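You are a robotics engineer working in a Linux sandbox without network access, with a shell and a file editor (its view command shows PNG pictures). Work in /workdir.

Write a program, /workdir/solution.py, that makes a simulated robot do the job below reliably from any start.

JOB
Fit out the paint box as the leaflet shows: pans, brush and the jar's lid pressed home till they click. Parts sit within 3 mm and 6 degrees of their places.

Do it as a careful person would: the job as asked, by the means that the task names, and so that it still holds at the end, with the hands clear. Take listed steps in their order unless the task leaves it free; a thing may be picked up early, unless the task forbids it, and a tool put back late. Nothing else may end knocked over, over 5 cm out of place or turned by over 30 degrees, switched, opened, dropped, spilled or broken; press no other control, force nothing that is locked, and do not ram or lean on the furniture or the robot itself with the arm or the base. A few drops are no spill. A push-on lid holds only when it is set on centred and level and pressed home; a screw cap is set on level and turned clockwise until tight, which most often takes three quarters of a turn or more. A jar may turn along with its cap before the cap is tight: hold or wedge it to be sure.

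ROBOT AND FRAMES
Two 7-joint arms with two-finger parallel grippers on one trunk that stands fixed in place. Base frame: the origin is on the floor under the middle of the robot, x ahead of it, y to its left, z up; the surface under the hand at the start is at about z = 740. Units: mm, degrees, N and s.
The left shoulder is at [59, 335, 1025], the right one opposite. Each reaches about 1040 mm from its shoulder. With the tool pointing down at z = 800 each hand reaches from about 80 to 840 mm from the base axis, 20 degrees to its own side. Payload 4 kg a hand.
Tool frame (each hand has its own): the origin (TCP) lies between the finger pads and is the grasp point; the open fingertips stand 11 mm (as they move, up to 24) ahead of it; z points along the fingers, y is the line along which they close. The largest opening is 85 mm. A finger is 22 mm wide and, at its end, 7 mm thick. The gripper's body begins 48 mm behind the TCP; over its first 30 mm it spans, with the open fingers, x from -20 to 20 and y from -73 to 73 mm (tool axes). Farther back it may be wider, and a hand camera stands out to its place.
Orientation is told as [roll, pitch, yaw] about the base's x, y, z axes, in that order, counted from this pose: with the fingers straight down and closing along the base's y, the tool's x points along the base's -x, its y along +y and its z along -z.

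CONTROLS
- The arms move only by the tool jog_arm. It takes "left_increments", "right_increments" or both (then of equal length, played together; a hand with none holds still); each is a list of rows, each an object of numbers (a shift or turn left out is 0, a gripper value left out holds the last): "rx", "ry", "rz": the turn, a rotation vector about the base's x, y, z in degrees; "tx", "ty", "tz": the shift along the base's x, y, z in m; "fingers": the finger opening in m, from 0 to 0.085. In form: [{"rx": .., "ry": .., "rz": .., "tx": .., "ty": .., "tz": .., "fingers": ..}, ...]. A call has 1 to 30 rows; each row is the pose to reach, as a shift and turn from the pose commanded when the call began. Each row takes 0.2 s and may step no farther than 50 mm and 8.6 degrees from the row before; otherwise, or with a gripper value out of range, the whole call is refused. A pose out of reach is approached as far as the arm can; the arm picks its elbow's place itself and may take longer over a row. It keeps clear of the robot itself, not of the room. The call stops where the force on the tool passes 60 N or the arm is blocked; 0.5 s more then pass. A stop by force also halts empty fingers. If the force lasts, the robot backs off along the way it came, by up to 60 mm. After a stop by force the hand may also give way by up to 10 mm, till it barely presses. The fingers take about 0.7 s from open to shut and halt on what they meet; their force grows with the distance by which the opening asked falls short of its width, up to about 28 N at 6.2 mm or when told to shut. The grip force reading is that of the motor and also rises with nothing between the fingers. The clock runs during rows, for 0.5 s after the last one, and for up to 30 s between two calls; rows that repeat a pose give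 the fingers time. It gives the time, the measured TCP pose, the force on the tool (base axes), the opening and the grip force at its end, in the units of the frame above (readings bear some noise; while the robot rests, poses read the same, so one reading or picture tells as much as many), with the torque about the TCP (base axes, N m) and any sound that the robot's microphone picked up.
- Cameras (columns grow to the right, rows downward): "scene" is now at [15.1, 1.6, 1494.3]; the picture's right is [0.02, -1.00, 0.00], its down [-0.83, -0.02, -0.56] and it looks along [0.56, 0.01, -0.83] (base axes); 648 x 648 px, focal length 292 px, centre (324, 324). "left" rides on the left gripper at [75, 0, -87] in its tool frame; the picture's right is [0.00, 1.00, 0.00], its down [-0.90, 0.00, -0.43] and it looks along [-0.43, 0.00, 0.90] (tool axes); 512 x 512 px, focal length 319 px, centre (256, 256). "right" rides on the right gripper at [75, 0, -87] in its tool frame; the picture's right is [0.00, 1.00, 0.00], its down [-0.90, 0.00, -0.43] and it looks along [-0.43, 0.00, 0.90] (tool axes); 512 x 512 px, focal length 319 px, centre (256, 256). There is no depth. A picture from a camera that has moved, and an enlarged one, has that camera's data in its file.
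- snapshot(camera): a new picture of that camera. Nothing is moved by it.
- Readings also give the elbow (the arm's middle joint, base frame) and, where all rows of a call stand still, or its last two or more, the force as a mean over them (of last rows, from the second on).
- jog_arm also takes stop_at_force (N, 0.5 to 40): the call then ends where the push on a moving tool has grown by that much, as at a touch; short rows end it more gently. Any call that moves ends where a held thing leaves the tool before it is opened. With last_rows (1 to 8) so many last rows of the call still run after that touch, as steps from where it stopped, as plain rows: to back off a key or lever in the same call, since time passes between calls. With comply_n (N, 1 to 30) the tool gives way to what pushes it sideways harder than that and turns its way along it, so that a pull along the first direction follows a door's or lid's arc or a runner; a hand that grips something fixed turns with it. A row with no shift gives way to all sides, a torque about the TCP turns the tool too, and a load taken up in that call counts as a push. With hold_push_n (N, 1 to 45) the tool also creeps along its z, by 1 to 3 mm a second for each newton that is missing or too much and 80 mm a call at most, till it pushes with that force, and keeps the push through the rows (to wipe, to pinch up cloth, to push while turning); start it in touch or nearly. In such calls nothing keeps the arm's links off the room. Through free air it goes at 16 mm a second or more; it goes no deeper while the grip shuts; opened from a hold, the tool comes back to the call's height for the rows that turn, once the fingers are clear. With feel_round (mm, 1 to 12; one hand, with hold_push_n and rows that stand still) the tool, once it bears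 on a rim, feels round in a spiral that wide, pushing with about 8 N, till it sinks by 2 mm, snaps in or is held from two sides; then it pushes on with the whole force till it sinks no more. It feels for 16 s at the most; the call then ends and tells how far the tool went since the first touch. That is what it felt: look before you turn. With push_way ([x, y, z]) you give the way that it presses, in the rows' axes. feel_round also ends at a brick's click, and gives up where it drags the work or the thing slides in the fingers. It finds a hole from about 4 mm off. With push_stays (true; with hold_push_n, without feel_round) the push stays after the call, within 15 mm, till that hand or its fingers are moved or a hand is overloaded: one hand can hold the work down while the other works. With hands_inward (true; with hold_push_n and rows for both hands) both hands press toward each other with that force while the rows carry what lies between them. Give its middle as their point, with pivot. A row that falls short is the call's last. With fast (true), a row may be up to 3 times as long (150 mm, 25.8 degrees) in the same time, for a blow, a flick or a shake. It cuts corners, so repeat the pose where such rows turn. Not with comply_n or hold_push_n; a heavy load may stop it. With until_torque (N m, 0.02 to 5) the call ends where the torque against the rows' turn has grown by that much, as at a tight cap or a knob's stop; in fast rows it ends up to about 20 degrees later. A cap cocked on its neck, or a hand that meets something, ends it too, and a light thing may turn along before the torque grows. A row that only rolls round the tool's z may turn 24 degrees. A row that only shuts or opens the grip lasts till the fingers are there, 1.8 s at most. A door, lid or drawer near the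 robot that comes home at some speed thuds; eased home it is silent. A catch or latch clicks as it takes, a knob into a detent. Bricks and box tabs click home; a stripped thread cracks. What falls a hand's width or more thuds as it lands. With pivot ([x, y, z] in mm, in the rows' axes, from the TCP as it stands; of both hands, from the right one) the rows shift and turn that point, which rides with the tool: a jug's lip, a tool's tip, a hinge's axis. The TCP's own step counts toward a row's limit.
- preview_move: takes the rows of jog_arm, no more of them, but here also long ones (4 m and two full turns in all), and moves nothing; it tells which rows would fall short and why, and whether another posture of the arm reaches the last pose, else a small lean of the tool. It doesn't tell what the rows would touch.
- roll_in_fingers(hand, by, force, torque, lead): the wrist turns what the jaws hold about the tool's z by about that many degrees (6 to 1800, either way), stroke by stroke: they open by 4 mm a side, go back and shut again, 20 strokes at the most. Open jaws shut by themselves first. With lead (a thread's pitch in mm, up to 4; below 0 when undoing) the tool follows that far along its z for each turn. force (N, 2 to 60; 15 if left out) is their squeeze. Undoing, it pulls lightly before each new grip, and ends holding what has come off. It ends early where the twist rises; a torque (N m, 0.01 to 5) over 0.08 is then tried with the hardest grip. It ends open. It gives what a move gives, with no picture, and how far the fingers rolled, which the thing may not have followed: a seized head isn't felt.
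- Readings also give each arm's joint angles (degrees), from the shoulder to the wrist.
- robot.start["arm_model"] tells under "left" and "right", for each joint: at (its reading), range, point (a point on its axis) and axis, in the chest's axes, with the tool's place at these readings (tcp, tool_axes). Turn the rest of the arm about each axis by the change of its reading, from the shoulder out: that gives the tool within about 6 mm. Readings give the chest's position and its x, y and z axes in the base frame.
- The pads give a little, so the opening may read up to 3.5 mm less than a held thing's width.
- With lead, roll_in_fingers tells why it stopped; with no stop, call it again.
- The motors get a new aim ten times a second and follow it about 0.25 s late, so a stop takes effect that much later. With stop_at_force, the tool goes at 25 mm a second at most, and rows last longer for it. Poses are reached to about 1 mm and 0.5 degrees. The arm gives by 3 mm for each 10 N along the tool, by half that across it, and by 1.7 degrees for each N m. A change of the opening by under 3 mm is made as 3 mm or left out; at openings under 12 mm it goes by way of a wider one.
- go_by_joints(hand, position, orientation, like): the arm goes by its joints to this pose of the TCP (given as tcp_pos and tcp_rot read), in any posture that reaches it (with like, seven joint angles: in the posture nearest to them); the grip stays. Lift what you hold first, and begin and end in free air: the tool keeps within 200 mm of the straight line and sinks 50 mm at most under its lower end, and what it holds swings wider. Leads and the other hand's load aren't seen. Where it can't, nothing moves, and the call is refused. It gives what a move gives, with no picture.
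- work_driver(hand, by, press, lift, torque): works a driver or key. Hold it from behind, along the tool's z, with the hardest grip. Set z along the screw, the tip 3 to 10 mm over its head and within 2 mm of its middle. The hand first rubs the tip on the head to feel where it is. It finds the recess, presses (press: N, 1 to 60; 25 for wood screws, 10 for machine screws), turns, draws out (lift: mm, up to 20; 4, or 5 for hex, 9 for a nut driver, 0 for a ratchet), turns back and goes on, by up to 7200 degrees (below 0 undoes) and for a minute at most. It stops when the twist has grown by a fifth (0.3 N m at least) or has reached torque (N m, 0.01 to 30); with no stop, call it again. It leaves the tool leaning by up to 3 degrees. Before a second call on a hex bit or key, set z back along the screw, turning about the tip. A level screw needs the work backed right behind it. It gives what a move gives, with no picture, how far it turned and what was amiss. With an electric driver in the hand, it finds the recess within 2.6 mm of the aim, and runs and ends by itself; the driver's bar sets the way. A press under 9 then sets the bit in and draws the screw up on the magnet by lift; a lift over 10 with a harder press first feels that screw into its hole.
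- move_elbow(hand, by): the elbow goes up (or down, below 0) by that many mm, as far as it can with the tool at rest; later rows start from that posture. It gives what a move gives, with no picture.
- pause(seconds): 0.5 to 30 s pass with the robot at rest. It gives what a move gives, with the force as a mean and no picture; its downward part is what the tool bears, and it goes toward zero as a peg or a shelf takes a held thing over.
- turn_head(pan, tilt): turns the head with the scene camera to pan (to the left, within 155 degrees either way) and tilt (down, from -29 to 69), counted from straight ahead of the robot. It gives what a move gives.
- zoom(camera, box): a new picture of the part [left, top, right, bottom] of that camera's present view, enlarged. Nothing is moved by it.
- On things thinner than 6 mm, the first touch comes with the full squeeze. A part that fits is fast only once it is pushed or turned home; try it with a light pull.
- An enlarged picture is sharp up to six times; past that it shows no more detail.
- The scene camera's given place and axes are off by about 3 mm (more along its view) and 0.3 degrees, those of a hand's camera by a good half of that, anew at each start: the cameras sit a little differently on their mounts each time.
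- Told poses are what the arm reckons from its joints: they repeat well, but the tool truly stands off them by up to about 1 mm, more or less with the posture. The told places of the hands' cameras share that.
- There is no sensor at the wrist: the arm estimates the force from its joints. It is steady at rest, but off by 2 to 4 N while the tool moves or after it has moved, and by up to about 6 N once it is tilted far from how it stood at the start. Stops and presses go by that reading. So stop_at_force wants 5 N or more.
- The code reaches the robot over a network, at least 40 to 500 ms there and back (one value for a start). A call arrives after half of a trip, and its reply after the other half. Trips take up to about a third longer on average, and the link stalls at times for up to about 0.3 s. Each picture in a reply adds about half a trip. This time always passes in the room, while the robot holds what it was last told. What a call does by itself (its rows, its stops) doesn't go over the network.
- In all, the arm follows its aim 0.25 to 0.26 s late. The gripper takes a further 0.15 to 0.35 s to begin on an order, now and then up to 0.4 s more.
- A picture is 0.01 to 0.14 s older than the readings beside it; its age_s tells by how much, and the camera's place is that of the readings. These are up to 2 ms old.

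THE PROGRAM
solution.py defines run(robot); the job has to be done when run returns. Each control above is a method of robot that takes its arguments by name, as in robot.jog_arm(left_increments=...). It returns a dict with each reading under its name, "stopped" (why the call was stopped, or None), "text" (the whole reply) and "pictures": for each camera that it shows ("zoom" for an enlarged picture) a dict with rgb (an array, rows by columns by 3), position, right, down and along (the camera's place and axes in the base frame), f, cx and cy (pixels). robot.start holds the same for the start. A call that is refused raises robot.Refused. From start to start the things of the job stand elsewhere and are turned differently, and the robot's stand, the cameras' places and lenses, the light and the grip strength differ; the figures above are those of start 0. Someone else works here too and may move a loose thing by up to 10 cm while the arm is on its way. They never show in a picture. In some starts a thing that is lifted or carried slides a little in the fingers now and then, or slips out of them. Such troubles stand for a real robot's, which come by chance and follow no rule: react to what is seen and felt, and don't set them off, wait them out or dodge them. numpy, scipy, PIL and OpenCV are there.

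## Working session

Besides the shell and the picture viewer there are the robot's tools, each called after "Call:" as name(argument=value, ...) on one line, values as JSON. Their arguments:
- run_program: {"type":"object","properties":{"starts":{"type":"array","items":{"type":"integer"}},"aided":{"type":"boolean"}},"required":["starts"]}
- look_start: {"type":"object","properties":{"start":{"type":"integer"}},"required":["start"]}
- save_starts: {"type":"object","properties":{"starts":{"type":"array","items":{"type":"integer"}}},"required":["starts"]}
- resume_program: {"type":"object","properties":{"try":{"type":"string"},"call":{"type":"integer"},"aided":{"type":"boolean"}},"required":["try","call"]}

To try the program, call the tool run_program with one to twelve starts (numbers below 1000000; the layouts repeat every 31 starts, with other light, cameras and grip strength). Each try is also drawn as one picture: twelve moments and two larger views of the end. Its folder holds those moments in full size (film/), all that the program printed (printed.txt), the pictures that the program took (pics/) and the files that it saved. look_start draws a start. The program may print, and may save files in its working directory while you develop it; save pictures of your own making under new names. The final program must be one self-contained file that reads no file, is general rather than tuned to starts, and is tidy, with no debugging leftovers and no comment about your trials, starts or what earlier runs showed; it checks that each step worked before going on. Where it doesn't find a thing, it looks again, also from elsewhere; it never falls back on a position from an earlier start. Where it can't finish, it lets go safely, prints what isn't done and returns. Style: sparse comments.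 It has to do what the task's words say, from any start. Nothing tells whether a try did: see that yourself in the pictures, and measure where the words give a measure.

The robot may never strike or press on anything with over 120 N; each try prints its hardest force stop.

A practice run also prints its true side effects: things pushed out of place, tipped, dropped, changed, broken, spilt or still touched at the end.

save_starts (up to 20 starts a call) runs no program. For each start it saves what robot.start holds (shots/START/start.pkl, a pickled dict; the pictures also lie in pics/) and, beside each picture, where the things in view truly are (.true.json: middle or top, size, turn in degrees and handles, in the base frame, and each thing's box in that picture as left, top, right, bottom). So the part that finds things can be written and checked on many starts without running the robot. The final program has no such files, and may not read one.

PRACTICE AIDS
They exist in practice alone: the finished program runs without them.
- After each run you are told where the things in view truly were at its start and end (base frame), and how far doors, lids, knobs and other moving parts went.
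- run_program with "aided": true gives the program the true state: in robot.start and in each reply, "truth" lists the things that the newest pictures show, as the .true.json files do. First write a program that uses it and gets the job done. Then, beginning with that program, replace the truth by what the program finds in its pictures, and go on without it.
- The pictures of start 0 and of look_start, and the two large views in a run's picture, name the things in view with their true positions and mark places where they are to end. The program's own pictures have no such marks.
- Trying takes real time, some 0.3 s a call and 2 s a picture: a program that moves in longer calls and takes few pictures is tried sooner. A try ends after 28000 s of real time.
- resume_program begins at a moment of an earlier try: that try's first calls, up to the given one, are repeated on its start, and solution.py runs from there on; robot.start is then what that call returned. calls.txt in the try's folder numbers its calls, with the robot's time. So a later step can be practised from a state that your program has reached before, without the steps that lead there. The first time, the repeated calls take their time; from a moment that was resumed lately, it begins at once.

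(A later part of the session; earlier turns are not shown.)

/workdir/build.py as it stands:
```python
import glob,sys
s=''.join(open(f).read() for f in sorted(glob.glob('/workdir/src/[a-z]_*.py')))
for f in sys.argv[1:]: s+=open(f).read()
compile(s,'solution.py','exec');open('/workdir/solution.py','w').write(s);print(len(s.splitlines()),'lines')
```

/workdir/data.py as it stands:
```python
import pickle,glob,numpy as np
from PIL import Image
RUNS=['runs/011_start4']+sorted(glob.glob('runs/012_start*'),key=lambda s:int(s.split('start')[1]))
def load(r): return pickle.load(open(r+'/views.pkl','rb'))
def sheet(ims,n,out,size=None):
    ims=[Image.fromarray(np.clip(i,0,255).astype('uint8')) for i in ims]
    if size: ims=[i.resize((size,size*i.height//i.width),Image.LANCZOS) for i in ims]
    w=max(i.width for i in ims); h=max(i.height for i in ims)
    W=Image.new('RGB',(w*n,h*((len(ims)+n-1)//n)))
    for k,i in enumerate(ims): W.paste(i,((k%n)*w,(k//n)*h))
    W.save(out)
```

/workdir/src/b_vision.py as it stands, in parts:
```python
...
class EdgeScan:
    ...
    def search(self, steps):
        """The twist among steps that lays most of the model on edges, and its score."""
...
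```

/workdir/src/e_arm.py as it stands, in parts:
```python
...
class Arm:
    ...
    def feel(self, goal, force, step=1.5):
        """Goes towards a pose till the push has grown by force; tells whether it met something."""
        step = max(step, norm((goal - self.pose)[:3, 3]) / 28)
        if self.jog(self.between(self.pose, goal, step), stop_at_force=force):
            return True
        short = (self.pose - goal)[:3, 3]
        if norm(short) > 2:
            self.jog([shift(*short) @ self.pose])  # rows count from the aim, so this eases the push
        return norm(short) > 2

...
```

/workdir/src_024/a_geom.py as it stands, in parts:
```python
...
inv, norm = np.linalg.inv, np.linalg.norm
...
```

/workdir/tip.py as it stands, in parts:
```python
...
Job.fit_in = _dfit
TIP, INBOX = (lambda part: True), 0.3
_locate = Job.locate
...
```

```bash
cd /workdir && grep -n -B22 -m1 -A14 "no clear way" runs/024_start2/log.txt | grep -v "fit_closely\|find_part !!\|find_outline !!" | sed 's/array//g; s/  */ /g; s/\.0,/,/g; s/stop_at_force/saf/' | cut -c1-190; echo; grep -n -B14 -m2 -A2 "met something above" runs/024_start14/log.txt | grep -v "find_part !!\|find_outline !!" | sed 's/array//g; s/  */ /g; s/\.0,/,/g; s/stop_at_force/saf/' | cut -c1-190
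```

```text
1533- find_outline pan 8 T28 [619.23 91.66 824.24 -1.98 22.85 91.96] 10.1s
1535- tell_way_up pan 8 T28 -86 0.0s
1536- plan left lean 12.0 tcp [-0. -3.95 11.89] w45.0 op61.0 yaw 185 spot [ 514.65 -0.28 -134.87] 0.6s
1537- #548 t1999 l n2 [648.9, 116.4, 912.6] [14, -15.4, -177.1] F [-0.3, 0.4, 1.1] op 61.6 
1538- #549 zoom {'camera': 'left', 'box': [179, 185, 328, 334]} 
1540- tell_way_up pan 8 T28 91 0.0s
1541- plan None 0.8s
1542-drag ['left', 'pan 8']
1543- way_out [-24. 0. 0.] 0.2s
1544- fingertips_on ('left', ([ 687.32, 107.81, 939.82, -0. , -0. , -179.42])) 0.0s
1545- #550 t2006 l n6 [687.1, 107.1, 962.3] [0, 0.1, -179.4] F [-1.4, 0, 0.2] op 0.0 
1546- #551 t2012 l n23 {'saf': 5} [687.4, 107.7, 927.2] [0, 0.1, -179.4] F [-1.1, -0.6, 2.0] op 0.0 
1547- drag !! the fingertips don't meet pan 8
1548-recover []
1549-approach ['pan 8']
1550: approach !! the left hand finds no clear way
1551-recover []
1552-approach ['pan 8']
1553- approach !! the left hand finds no clear way
1554-recover []
1555-approach ['pan 8']
1556- approach !! the left hand finds no clear way
1557-recover []
1558-approach ['pan 8']
1559- approach !! the left hand finds no clear way
1560-recover []
1561-approach ['pan 8']
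1562- approach !! the left hand finds no clear way
1563-recover []
1564-approach ['pan 8']

411- fit_closely pan 2 T28 [549.7 -36.1 822.01 -1.26 -11.29 90.15] q0.86 truth [515, 1, 760.0] y-135.0 t90 err [ 36.64 -35.55 48.23] 2.8s
412- find_outline pan 2 T28 [549.7 -36.1 822.01 -1.26 -11.29 90.15] 19.7s
413- fit_closely pan 2 T28 [549.58 -32.26 822.67 -2.52 -10.12 90.07] q0.86 truth [515, 1, 760.0] y-135.0 t90 err [ 36.54 -32.07 48.85] 0.1s
414- tell_way_up pan 2 T28 -90 0.0s
415- plan left lean 0.0 tcp [ 0. 0. 12.7] w14 op30 yaw 90 spot [ 514.22 0.12 -135.05] 0.5s
416- #163 t548 l n2 [541.8, -36.4, 878.9] [-7.8, -4.7, 90.8] F [1.3, 2, -0.2] op 30.3 
417- #164 zoom {'camera': 'left', 'box': [180, 183, 325, 328]} 
418- fit_closely pan 2 T28 [551.62 -35.91 823.74 4.94 -4.68 -90.03] q0.83 truth [515, 1, 760.0] y-135.0 t90 err [ 38.11 -36.87 49.82] 3.5s
419- tell_way_up pan 2 T28 -90 0.0s
420- plan left lean 0.0 tcp [ 0. 0. 12.7] w14 op30 yaw 90 spot [ 514.22 0.12 -135.05] 0.6s
421-take ['pan 2', '']
422- #165 t555 l n1 [546.5, -37, 869.9] [-6.6, -0.4, 89.7] F [1.8, -0.5, 0.8] op 30.3 
423- #166 t558 l n9 {'saf': 10} [550.5, -36.8, 839.2] [-6, 0.1, 89.7] F [0.7, 0.3, -1.5] op 30.3 
424- #167 t559 l n1 [550.6, -36.9, 841.2] [-6, 0.1, 89.7] F [0.2, 0.3, -1.1] op 30.3 
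425: take !! the fingers met something above pan 2
426-recover []
427-approach ['pan 2']
--
1444-approach ['pan 6']
1445- #463 t1942 r n7 [516.4, -1, 902.7] [0.1, -0.1, -45.5] F [1.7, -1.7, 0.1] op 61.5 
1446- #464 snapshot {'camera': 'right'} 
1447- find_part pan 6 [516.45 11.05 758.79 0.03 0. 54.5 ] s0.54 0.3s
1448- plan right lean 0.0 tcp [ 0. 0. 15.09] w45 op61 yaw -35 spot None 0.0s
1449- #465 t1944 r n3 [515.4, 12.7, 818.8] [-0.5, 0.2, -35.2] F [0.3, -1.2, 0.7] op 61.5 
1450- #466 zoom {'camera': 'right', 'box': [180, 182, 331, 333]} 
1451- fit_closely pan 6 [516.07 11.29 759.65 0.28 -0.09 54.72] q0.99 truth [516, 12, 753.0] y-35.0 t0 err [ 0.06 -0.68 -0.35] 0.2s
1452- tell_way_up 0.0s
1453- plan right lean 0.0 tcp [ 0. 0. 15.09] w45 op61 yaw -35 spot None 0.1s
1454-take ['pan 6', '']
1455- #467 t1946 r n1 [515.8, 10.8, 809.0] [0.3, 0.1, -35.3] F [0.9, 0.4, 0.6] op 61.5 
1456- #468 t1948 r n9 {'saf': 10} [516.7, 11.1, 777.7] [0.2, 0.1, -35.3] F [0.3, -1.1, 7.0] op 62.1 
1457- #469 t1949 r n1 [516.6, 10.9, 777.8] [0.2, 0.1, -35.3] F [0.5, -1, 3.2] op 61.5 
1458: take !! the fingers met something above pan 6
1459-recover []
1460- #470 t1950 r n2 [517.1, 10.3, 823.0] [0.3, 0.1, -35.3] F [1.2, -0.8, 0.3] op 61.5 
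```

```bash
cd /workdir && sed -i 's/(lambda part: True), 0.3/(lambda part: True), 0.4/' tip.py && python3 build.py dbg.py tip.py; cat > sm.sh <<'E'
#!/bin/bash
for r in "$@"; do echo == $r; grep -E "^(DROP|take|stand_up|set_down|insert|drag|press|survey|TIP|GAVE)|!!|  check" runs/$r/log.txt | grep -v "find_part !!\|find_outline !!\|fit_box !!" | sed -E 's/ \[.*(True|False).*/ \1/; s/ \[.*//; s/^ +//' | tr '\n' ';' | sed 's/take;set_down/T+down/g; s/take;stand_up/T+up/g; s/take;insert/T+in/g; s/check \([a-z 0-9]*\) True/OK \1\n/g'; done
E
chmod +x sm.sh
```

```text
1633 lines
```

Call:
run_program(starts=[21,4,9,26], aided=true)

```text
start 21: the program ran to its end; ended at 1241 s after 645 calls; force stops 0; side effects: none; picture: runs/026_start21/film.png
truly, at the start (base frame, mm): mixing dish middle [798.0, -250.0, 752.0], turned 76.0 degrees; water jar middle [614.0, -119.0, 765.0], turned -11.0 degrees; paint pan middle [634.0, 245.0, 753.0], turned 43.0 degrees; paint pan middle [765.0, 167.0, 753.0], turned -168.0 degrees; paint pan middle [524.0, 169.0, 753.0], turned -42.0 degrees; paint pan middle [790.0, 352.0, 752.0], turned -101.0 degrees; paint pan middle [502.0, 233.0, 753.0], turned 121.0 degrees; paint pan middle [486.0, 453.0, 751.0], turned 110.0 degrees; paint pan middle [768.0, 434.0, 753.0], turned 55.0 degrees; paint pan middle [541.0, 365.0, 753.0], turned 84.0 degrees; jar lid middle [644.0, -302.0, 752.0], turned -97.0 degrees; travel brush middle [537.0, -200.0, 758.0], turned -90.0 degrees; paint parts board middle [623.0, 60.0, 749.0], turned -90.0 degrees; paint box middle [643.0, 60.0, 753.0], turned -90.0 degrees
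truly, at the end (base frame, mm): mixing dish middle [798.0, -250.0, 752.0], turned 76.0 degrees; water jar middle [614.0, -119.0, 765.0], turned -11.0 degrees; paint pan middle [686.0, 175.0, 757.0], turned 90.0 degrees; paint pan middle [686.0, 142.0, 757.0], turned 90.0 degrees; paint pan middle [685.0, 109.0, 757.0], turned -90.0 degrees; paint pan middle [685.0, 76.0, 757.0], turned 90.0 degrees; paint pan middle [685.0, 43.0, 757.0], turned 90.0 degrees; paint pan middle [685.0, 10.0, 757.0], turned 90.0 degrees; paint pan middle [685.0, -23.0, 757.0], turned 90.0 degrees; paint pan middle [685.0, -56.0, 757.0], turned 90.0 degrees; jar lid middle [644.0, -302.0, 752.0], turned -97.0 degrees; travel brush middle [538.0, -200.0, 758.0], turned -90.0 degrees; teal stitched napkin middle [586.0, 652.0, 741.0], its own corners [[718.0, 531.0, 741.0], [709.0, 775.0, 742.0], [462.0, 768.0, 741.0], [471.0, 524.0, 743.0]], 100% lying open
The paint box is fitted out.
calls 645 t 1240.7

start 4: the program ran to its end; ended at 1390 s after 617 calls; force stops 0; side effects: none; picture: runs/026_start4/film.png
truly, at the start (base frame, mm): mixing dish middle [728.0, -286.0, 754.0], turned -59.0 degrees; water jar middle [645.0, -150.0, 765.0], turned 19.0 degrees; paint pan middle [628.0, 261.0, 753.0], turned -96.0 degrees; paint pan middle [698.0, 262.0, 753.0], turned 18.0 degrees; paint pan middle [576.0, 312.0, 753.0], turned -116.0 degrees; paint pan middle [755.0, 401.0, 753.0], turned -115.0 degrees; paint pan middle [475.0, 306.0, 753.0], turned -135.0 degrees; paint pan middle [477.0, 381.0, 753.0], turned 23.0 degrees; paint pan middle [752.0, 288.0, 753.0], turned -157.0 degrees; paint pan middle [507.0, 99.0, 753.0], turned 170.0 degrees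; jar lid middle [632.0, -309.0, 752.0], turned 63.0 degrees; travel brush middle [537.0, -200.0, 758.0], turned -90.0 degrees; paint parts board middle [623.0, 60.0, 749.0], turned -90.0 degrees; paint box middle [643.0, 60.0, 753.0], turned -90.0 degrees; paint box leaflet middle [901.0, 21.0, 873.0], turned -90.0 degrees
truly, at the end (base frame, mm): mixing dish middle [728.0, -286.0, 754.0], turned -59.0 degrees; water jar middle [645.0, -150.0, 765.0], turned 19.0 degrees; paint pan middle [685.0, 175.0, 757.0], turned 90.0 degrees; paint pan middle [685.0, 142.0, 757.0], turned -90.0 degrees; paint pan middle [685.0, 109.0, 757.0], turned -90.0 degrees; paint pan middle [685.0, 76.0, 757.0], turned 90.0 degrees; paint pan middle [685.0, 43.0, 757.0], turned 90.0 degrees; paint pan middle [685.0, 10.0, 757.0], turned -90.0 degrees; paint pan middle [685.0, -23.0, 757.0], turned 90.0 degrees; paint pan middle [685.0, -56.0, 757.0], turned -89.0 degrees; jar lid middle [632.0, -309.0, 752.0], turned 63.0 degrees; travel brush middle [537.0, -200.0, 758.0], turned -90.0 degrees; teal stitched napkin middle [586.0, 652.0, 741.0], its own corners [[718.0, 531.0, 741.0], [709.0, 775.0, 742.0], [462.0, 768.0, 741.0], [471.0, 524.0, 743.0]], 100% lying open
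The paint box is fitted out.
calls 617 t 1389.8

start 9: the program ran to its end; ended at 1171 s after 557 calls; force stops 0; side effects: none; picture: runs/026_start9/film.png
truly, at the start (base frame, mm): mixing dish middle [797.0, -249.0, 753.0], turned 132.0 degrees; water jar middle [619.0, -120.0, 765.0], turned 104.0 degrees; paint pan middle [672.0, 269.0, 753.0], turned -102.0 degrees; paint pan middle [733.0, 256.0, 753.0], turned 94.0 degrees; paint pan middle [586.0, 455.0, 751.0], turned 134.0 degrees; paint pan middle [797.0, 368.0, 751.0], turned 80.0 degrees; paint pan middle [485.0, 325.0, 753.0], turned -147.0 degrees; paint pan middle [527.0, 161.0, 753.0], turned -43.0 degrees; paint pan middle [774.0, 448.0, 752.0], turned 135.0 degrees; paint pan middle [519.0, 89.0, 753.0], turned 15.0 degrees; jar lid middle [699.0, -289.0, 752.0], turned -81.0 degrees; travel brush middle [537.0, -200.0, 758.0], turned -90.0 degrees; paint parts board middle [623.0, 60.0, 749.0], turned -90.0 degrees; paint box middle [643.0, 60.0, 753.0], turned -90.0 degrees
truly, at the end (base frame, mm): mixing dish middle [797.0, -249.0, 753.0], turned 133.0 degrees; water jar middle [619.0, -120.0, 765.0], turned 104.0 degrees; paint pan middle [686.0, 175.0, 757.0], turned -90.0 degrees; paint pan middle [686.0, 142.0, 757.0], turned 90.0 degrees; paint pan middle [686.0, 109.0, 757.0], turned -90.0 degrees; paint pan middle [686.0, 76.0, 757.0], turned -90.0 degrees; paint pan middle [686.0, 43.0, 757.0], turned 90.0 degrees; paint pan middle [686.0, 10.0, 757.0], turned 90.0 degrees; paint pan middle [686.0, -23.0, 757.0], turned 90.0 degrees; paint pan middle [686.0, -56.0, 757.0], turned 90.0 degrees; jar lid middle [699.0, -289.0, 752.0], turned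 -81.0 degrees; travel brush middle [537.0, -200.0, 758.0], turned -90.0 degrees; teal stitched napkin middle [586.0, 652.0, 741.0], its own corners [[718.0, 530.0, 741.0], [709.0, 774.0, 742.0], [463.0, 768.0, 741.0], [471.0, 524.0, 743.0]], 100% lying open
TIP FAILED pan 2 the part slipped out of the fingers
TIP FAILED pan 8 the fingers met something above pan 8
The paint box is fitted out.
calls 557 t 1170.7

start 26: the program ran to its end; ended at 1522 s after 649 calls; force stops 0; side effects: none; picture: runs/026_start26/film.png
truly, at the start (base frame, mm): mixing dish middle [735.0, -297.0, 754.0], turned 13.0 degrees; water jar middle [688.0, -175.0, 765.0], turned -86.0 degrees; paint pan middle [702.0, 222.0, 753.0], turned 70.0 degrees; paint pan middle [803.0, 139.0, 753.0], turned -76.0 degrees; paint pan middle [580.0, 125.0, 753.0], turned 160.0 degrees; paint pan middle [814.0, 404.0, 751.0], turned 50.0 degrees; paint pan middle [564.0, 276.0, 753.0], turned 126.0 degrees; paint pan middle [536.0, 376.0, 753.0], turned 14.0 degrees; paint pan middle [768.0, 273.0, 753.0], turned -83.0 degrees; paint pan middle [660.0, 347.0, 753.0], turned 99.0 degrees; jar lid middle [697.0, -384.0, 750.0], turned -168.0 degrees; travel brush middle [587.0, -250.0, 758.0], turned -90.0 degrees; paint parts board middle [673.0, 10.0, 749.0], turned -90.0 degrees; paint box middle [693.0, 10.0, 753.0], turned -90.0 degrees; teal stitched napkin middle [636.0, 602.0, 741.0], its own corners [[768.0, 481.0, 741.0], [759.0, 725.0, 742.0], [512.0, 718.0, 741.0], [521.0, 475.0, 743.0]], 100% lying open
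truly, at the end (base frame, mm): mixing dish middle [735.0, -297.0, 754.0], turned 13.0 degrees; water jar middle [688.0, -175.0, 765.0], turned -86.0 degrees; paint pan middle [736.0, 126.0, 757.0], turned -90.0 degrees; paint pan middle [736.0, 93.0, 757.0], turned 90.0 degrees; paint pan middle [735.0, 60.0, 757.0], turned 90.0 degrees; paint pan middle [735.0, 27.0, 757.0], turned -90.0 degrees; paint pan middle [735.0, -6.0, 757.0], turned 90.0 degrees; paint pan middle [735.0, -39.0, 757.0], turned -91.0 degrees; paint pan middle [735.0, -72.0, 757.0], turned 90.0 degrees; paint pan middle [735.0, -105.0, 757.0], turned 90.0 degrees; jar lid middle [697.0, -384.0, 750.0], turned -168.0 degrees; travel brush middle [588.0, -250.0, 758.0], turned -90.0 degrees; teal stitched napkin middle [636.0, 602.0, 741.0], its own corners [[768.0, 481.0, 741.0], [759.0, 725.0, 742.0], [512.0, 718.0, 741.0], [521.0, 475.0, 743.0]], 100% lying open
The paint box is fitted out.
calls 649 t 1522.0
```

```bash
cd /workdir; ./sm.sh 026_start21 026_start4 026_start9 026_start26; grep -B12 "take !! the fingers met" runs/026_start9/log.txt | sed 's/array//g; s/  */ /g; s/\.0,/,/g; s/stop_at_force/saf/' | cut -c1-190; cat ends.py
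```

```text
== 026_start21
survey;T+down;T+up;take;DROP pan 1 side box;T+down;T+up;T+in;OK pan 1
;T+down;T+up;take;DROP pan 2 side board;T+down;T+up;T+in;OK pan 2
;T+down;T+up;take;DROP pan 3 over board;T+up;T+in;OK pan 3
;T+down;T+up;take;DROP pan 4 side board;T+down;T+up;T+in;OK pan 4
;T+down;T+up;take;DROP pan 5 side board;T+down;T+up;T+in;OK pan 5
;T+down;T+up;take;DROP pan 6 over board;T+down;T+up;T+in;OK pan 6
;T+down;T+up;take;DROP pan 7 side box;T+down;T+up;T+in;OK pan 7
;T+up;take;DROP pan 8 side board;T+down;T+up;T+in;OK pan 8
;== 026_start4
survey;T+down;T+up;take;DROP pan 1 side box;T+down;T+up;T+in;OK pan 1
;T+down;T+up;take;DROP pan 2 side board;T+down;T+up;T+in;OK pan 2
;T+up;take;DROP pan 3 over board;T+down;T+up;T+in;OK pan 3
;T+down;T+up;take;DROP pan 4 side box;T+down;T+up;T+in;OK pan 4
;T+up;take;DROP pan 5 side box;T+down;T+up;T+in;OK pan 5
;T+down;T+up;take;DROP pan 6 over board;T+up;T+in;OK pan 6
;T+down;T+up;take;DROP pan 7 side box;T+down;T+up;T+in;OK pan 7
;T+down;T+up;take;DROP pan 8 side box;T+in;OK pan 8
;== 026_start9
survey;T+up;take;DROP pan 1 side board;T+down;T+up;T+in;OK pan 1
;T+down;set_down !! the part slipped out of the fingers;TIP FAILED the part slipped out of the fingers;T+in;OK pan 2
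;T+up;take;DROP pan 3 over box;T+down;T+up;T+in;OK pan 3
;T+down;T+up;take;DROP pan 4 side board;T+up;T+in;OK pan 4
;T+down;T+up;take;DROP pan 5 side box;T+down;T+up;T+in;OK pan 5
;T+down;T+up;take;DROP pan 6 over board;T+down;T+up;T+in;OK pan 6
;T+down;T+up;take;DROP pan 7 side box;T+down;T+up;T+in;OK pan 7
;take;take !! the fingers met something above pan 8;TIP FAILED the fingers met something above pan 8;recover !! the left arm didn't get there (out of reach);T+in;OK pan 8
;== 026_start26
survey;T+down;T+up;take;DROP pan 1 side box;T+down;T+up;T+in;OK pan 1
;T+down;T+up;take;DROP pan 2 side box;T+down;T+up;T+in;OK pan 2
;T+down;T+up;take;DROP pan 3 over board;T+down;T+up;T+in;OK pan 3
;T+down;T+up;take;DROP pan 4 side board;T+down;T+up;T+in;OK pan 4
;T+up;take;DROP pan 5 side box;T+down;T+up;T+in;OK pan 5
;T+down;T+up;take;DROP pan 6 over box;T+down;T+up;T+in;OK pan 6
;T+down;T+up;take;DROP pan 7 side board;T+up;T+in;OK pan 7
;T+up;take;DROP pan 8 side board;T+down;T+up;T+in;OK pan 8
; plan right lean 0.0 tcp [ 0. 0. 15.09] w45 op61 yaw -165 spot None 0.0s
 #529 t1119 r n3 [519.3, 89.7, 818.8] [0, -0.4, -164.4] F [-0.8, -0.2, -0.5] op 61.3 
 #530 zoom {'camera': 'right', 'box': [176, 179, 331, 334]} 
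 fit_closely pan 8 [519.32 89.05 759.84 -0.14 -0.23 105.33] q1.00 truth [519, 89, 753.0] y15.0 t0 err [ 0.35 0.06 -0.16] 0.2s
 plan right lean 0.0 tcp [ 0. 0. 15.09] w45 op61 yaw -165 spot None 0.1s
 plan left lean 0 tcp [ 0. -11.46 11.37] w45 op61 yaw 15 spot None 0.0s
 #531 t1124 r n18 [419.4, -500.7, 950.4] [0, 0.2, -90.4] F [0.9, 0.4, -0.1] op 85.1 
 #532 t1130 l n18 [559.1, 101.4, 802.9] [-0.3, 44.5, 15.4] F [1.8, 1.1, -2.3] op 61.3 
take ['pan 8', '']
 #533 t1130 l n1 [553.9, 98.5, 796.5] [-0.1, 45, 15.1] F [3.3, 2.3, -0.4] op 61.3 
 #534 t1133 l n9 {'saf': 10} [532.3, 91.5, 771.2] [0.1, 45.5, 15.3] F [4.7, 0.3, -1.1] op 61.3 
 #535 t1134 l n1 [534.3, 91, 770.8] [0.2, 45.6, 15.2] F [3.4, -0.2, -0.5] op 61.3 
 take !! the fingers met something above pan 8
import sys,glob
from PIL import Image, ImageDraw
run=sys.argv[1]; ds=sorted(glob.glob(f'runs/{run}_start*'))
W,H=420,250; cols=3; rows=(len(ds)+cols-1)//cols
im=Image.new('RGB',(W*cols,H*rows))
for i,d in enumerate(ds):
    p=sorted(glob.glob(d+'/pics/*_zoom.png'))[-1]; a=Image.open(p); w,h=a.size
    a=a.crop((0,int(h*0.2),w,int(h*0.8))).resize((W,H)); ImageDraw.Draw(a).text((4,4),d.split('start')[1],fill=(255,255,0)); im.paste(a,(i%cols*W,i//cols*H))
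im.save('v/ends.png')
```

```bash
cd /workdir && grep -A9 "take !! the fingers met" runs/026_start9/log.txt | sed 's/array//g; s/  */ /g; s/\.0,/,/g; s/stop_at_force/saf/' | cut -c1-330; export OMP_NUM_THREADS=1; python3 - <<'E'
import re,glob,pickle
exec(open('dev.py').read().split('from data')[0])
st=pickle.load(open(sorted(glob.glob('shots/*/start.pkl'))[0],'rb'))
print([ (j['range']) for j in st['arm_model']['left']['joints']] if 'joints' in st['arm_model']['left'] else st['arm_model']['left'])
rows=[]
for f in glob.glob('runs/02[56]_*/log.txt'):
    for l in open(f):
        m=re.search(r'#(\d+) t\d+ ([lr]) n\d+ .*?\[([^\]]*)\] \[([^\]]*)\] F',l)
        if m:
            p=np.array(eval(m[3]));r=eval(m[4]);R=Rotation.from_euler('xyz',r,degrees=True).as_matrix()
            if R[2,2]<.8:
                sg=1 if m[2]=='l' else -1
                w=p+309.5*R[:,2]-np.array([59,sg*335,1025]);L=norm(w)
                rows.append((round(float(math.degrees(math.acos(-R[:,2]@w/L)))),round(L),f[5:16],m[1],'short' in l or 'reach' in l))
print(sorted(rows)[::-1][:25])
E
```

```text
 take !! the fingers met something above pan 8
TIP FAILED the fingers met something above pan 8
recover []
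 #536 t1135 l n2 [553, 96.2, 790.8] [0.1, 45.5, 15.2] F [2.7, -0.2, -0.2] op 61.3 ['left hand out of reach, approached as far as the arm can: row 2 (row 2: joint 6 at its end (1 is at the shoulder); short']
 recover !! the left arm didn't get there (out of reach)
approach ['pan 8']
 #537 t1139 l n18 [419.6, 499.5, 949.6] [-0.1, -0.1, 90.2] F [-0.4, -0.5, 0.2] op 85.1 
 #538 t1144 r n18 [519.2, 89.2, 889.2] [0.2, -0.3, -164.3] F [0, -0.5, 0.3] op 85.1 
 #539 snapshot {'camera': 'right'} 
 find_part pan 8 [519.17 88.95 759.42 -0.1 -0.11 105.18] s0.31 0.3s
{'at': [-16.04, 27.24, -44.37, 88.43, 19.64, 72.37, 148.85], 'range': [[-175.0, 175.0], [-126.0, 126.0], [-175.0, 175.0], [2.0, 145.0], [-175.0, 175.0], [-117.0, 117.0], [-175.0, 175.0]], 'point': [[60.0, 330.0, -128.4], [58.5, 335.2, 0.0], [149.3, 367.9, 187.0], [239.3, 389.0, 376.1], [406.8, 280.8, 315.1], [493.1, 228.4, 283.0], [493.1, 228.3, 115.5]], 'axis': [[0.0, 0.0, -1.0], [-0.2763, 0.9611, 0.0], [0.44, 0.1265, 0.8891], [0.4001, 0.8587, -0.3201], [0.8157, -0.4929, -0.3027], [0.5172, 0.8558, 0.0002], [0.0002, 0.0001, -1.0]], 'slides': [False, False, False, False, False, False, False], 'tcp': [493.1, 228.3, -26.5], 'tool_axes': [[-1.0, -0.0001, -0.0002], [-0.0001, 1.0, 0.0001], [0.0002, 0.0001, -1.0]]}
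[(128, 625, '026_start4/', '344', False), (127, 730, '026_start9/', '536', True), (127, 730, '026_start9/', '532', False), (127, 728, '026_start9/', '533', False), (127, 716, '026_start26', '361', False), (127, 712, '025_start7/', '485', False), (127, 656, '025_start7/', '179', False), (127, 616, '026_start4/', '345', False), (126, 712, '025_start14', '354', False), (126, 697, '025_start2/', '287', False), (126, 671, '026_start21', '228', False), (125, 715, '026_start9/', '535', False), (125, 712, '026_start9/', '534', False), (125, 695, '025_start2/', '291', False), (125, 694, '025_start2/', '299', False), (125, 690, '025_start2/', '301', False), (124, 691, '026_start26', '360', False), (124, 691, '026_start26', '359', False), (124, 690, '026_start26', '358', False), (124, 686, '025_start7/', '484', False), (124, 686, '025_start7/', '483', False), (124, 686, '025_start7/', '482', False), (124, 653, '026_start21', '221', False), (124, 652, '026_start21', '222', False), (124, 652, '026_start21', '220', False)]
```

```bash
cd /workdir && ls && wc -l src/*.py && cat build.py && cat src/a_geom.py
```

```text
a1.py
a2.py
a3.py
a4.py
base.py
boxfits.pkl
build.py
calbox.py
calpart.py
collect.py
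data.py
dbg.py
dev.py
dr.sh
drop.py
drops.pkl
dump.py
ed.py
ends.py
final_022.py
fitbox.py
lay.py
lg.sh
mont.py
pics
q.pkl
rec.py
runs
shots
sm.sh
solution.py
src
src_019
src_022
src_024
start0
t1.py
t10.py
t11.py
t12.py
t13.py
t14.py
t15.py
t16.py
t17.py
t18.py
t2.py
t3.py
t4.py
t5.py
t6.py
t7.py
t8.py
t9.py
tab.py
tip.py
tri.py
v
x1.py
  108 src/a_geom.py
  174 src/b_vision.py
  183 src/c_models.py
  241 src/d_find.py
  200 src/e_arm.py
  590 src/f_job.py
 1496 total
import glob,sys
s=''.join(open(f).read() for f in sorted(glob.glob('/workdir/src/[a-z]_*.py')))
for f in sys.argv[1:]: s+=open(f).read()
compile(s,'solution.py','exec');open('/workdir/solution.py','w').write(s);print(len(s.splitlines()),'lines')
"""Fits out the paint box as its leaflet shows. Lengths are in mm, angles in degrees."""
import itertools
import math
from contextlib import suppress
from dataclasses import dataclass, replace
from functools import cache, cached_property

import cv2
import numpy as np
from scipy import ndimage
from scipy.optimize import least_squares
from scipy.spatial.transform import Rotation


# ---------------------------------------------------------------- geometry

def shift(x=0.0, y=0.0, z=0.0):
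    pose = np.eye(4)
    pose[:3, 3] = x, y, z
    return pose


def twist(v):
    """The pose for a shift v[:3] and a rotation vector v[3:]."""
    pose = shift(*v[:3])
    pose[:3, :3] = Rotation.from_rotvec(v[3:], degrees=True).as_matrix()
    return pose


def untwist(pose):
    return np.r_[pose[:3, 3], Rotation.from_matrix(pose[:3, :3]).as_rotvec(degrees=True)]


def turn(x=0.0, y=0.0, z=0.0):
    return twist([0, 0, 0, x, y, z])


def apply(pose, points):
    return np.asarray(points, float) @ pose[:3, :3].T + pose[:3, 3]


def yaw_of(pose):
    return math.degrees(math.atan2(pose[1, 0] - pose[0, 1], pose[0, 0] + pose[1, 1]))


def tilt_of(pose):
    return math.degrees(math.acos(min(1.0, pose[2, 2])))


def level(pose):
    return shift(*pose[:3, 3]) @ turn(z=yaw_of(pose))


def wrap(angle, period=360):
    return (angle + period / 2) % period - period / 2


def apart(a, b):
    return norm(a[:2, 3] - b[:2, 3])


inv, norm = np.linalg.inv, np.linalg.norm


@dataclass
class Solid:
    """A cuboid that spans low to high in the frame of pose."""
    pose: np.ndarray
    low: tuple
    high: tuple

    def moved(self, pose):
        return Solid(pose @ self.pose, self.low, self.high)

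    @cached_property
    def bounds(self):
        corners = apply(self.pose, list(itertools.product(*zip(self.low, self.high))))
        return corners.min(0), corners.max(0)

    def skin(self, gap):
        axes = [np.linspace(a, b, math.ceil((b - a) / gap) + 1) for a, b in zip(self.low, self.high)]
        points = np.stack(np.meshgrid(*axes), -1).reshape(-1, 3)
        return apply(self.pose, points[((points == self.low) | (points == self.high)).any(1)])

    def distance(self, points):
        local = apply(inv(self.pose), points)
        out = np.maximum(self.low - local, local - self.high)
        return norm(out.clip(0), axis=-1) + out.max(-1).clip(None, 0)

    def hides(self, points, eye, margin):
        back = inv(self.pose)
        local = apply(back, points)
        way = apply(back, eye) - local + 1e-9
        a, b = (np.subtract(self.low, margin) - local) / way, (np.add(self.high, margin) - local) / way
        return np.minimum(a, b).max(1).clip(0) < np.maximum(a, b).min(1).clip(None, 1)


def cuboid(xs, ys, zs):
    low, high = zip(sorted(xs), sorted(ys), sorted(zs))
    return Solid(np.eye(4), low, high)


def clearance(points, solids, enough=20.0):
    low, high, least = points.min(0) - enough, points.max(0) + enough, enough
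    for solid in solids:
        if (solid.bounds[0] < high).all() and (solid.bounds[1] > low).all():
            least = min(least, solid.distance(points).min())
    return least
```

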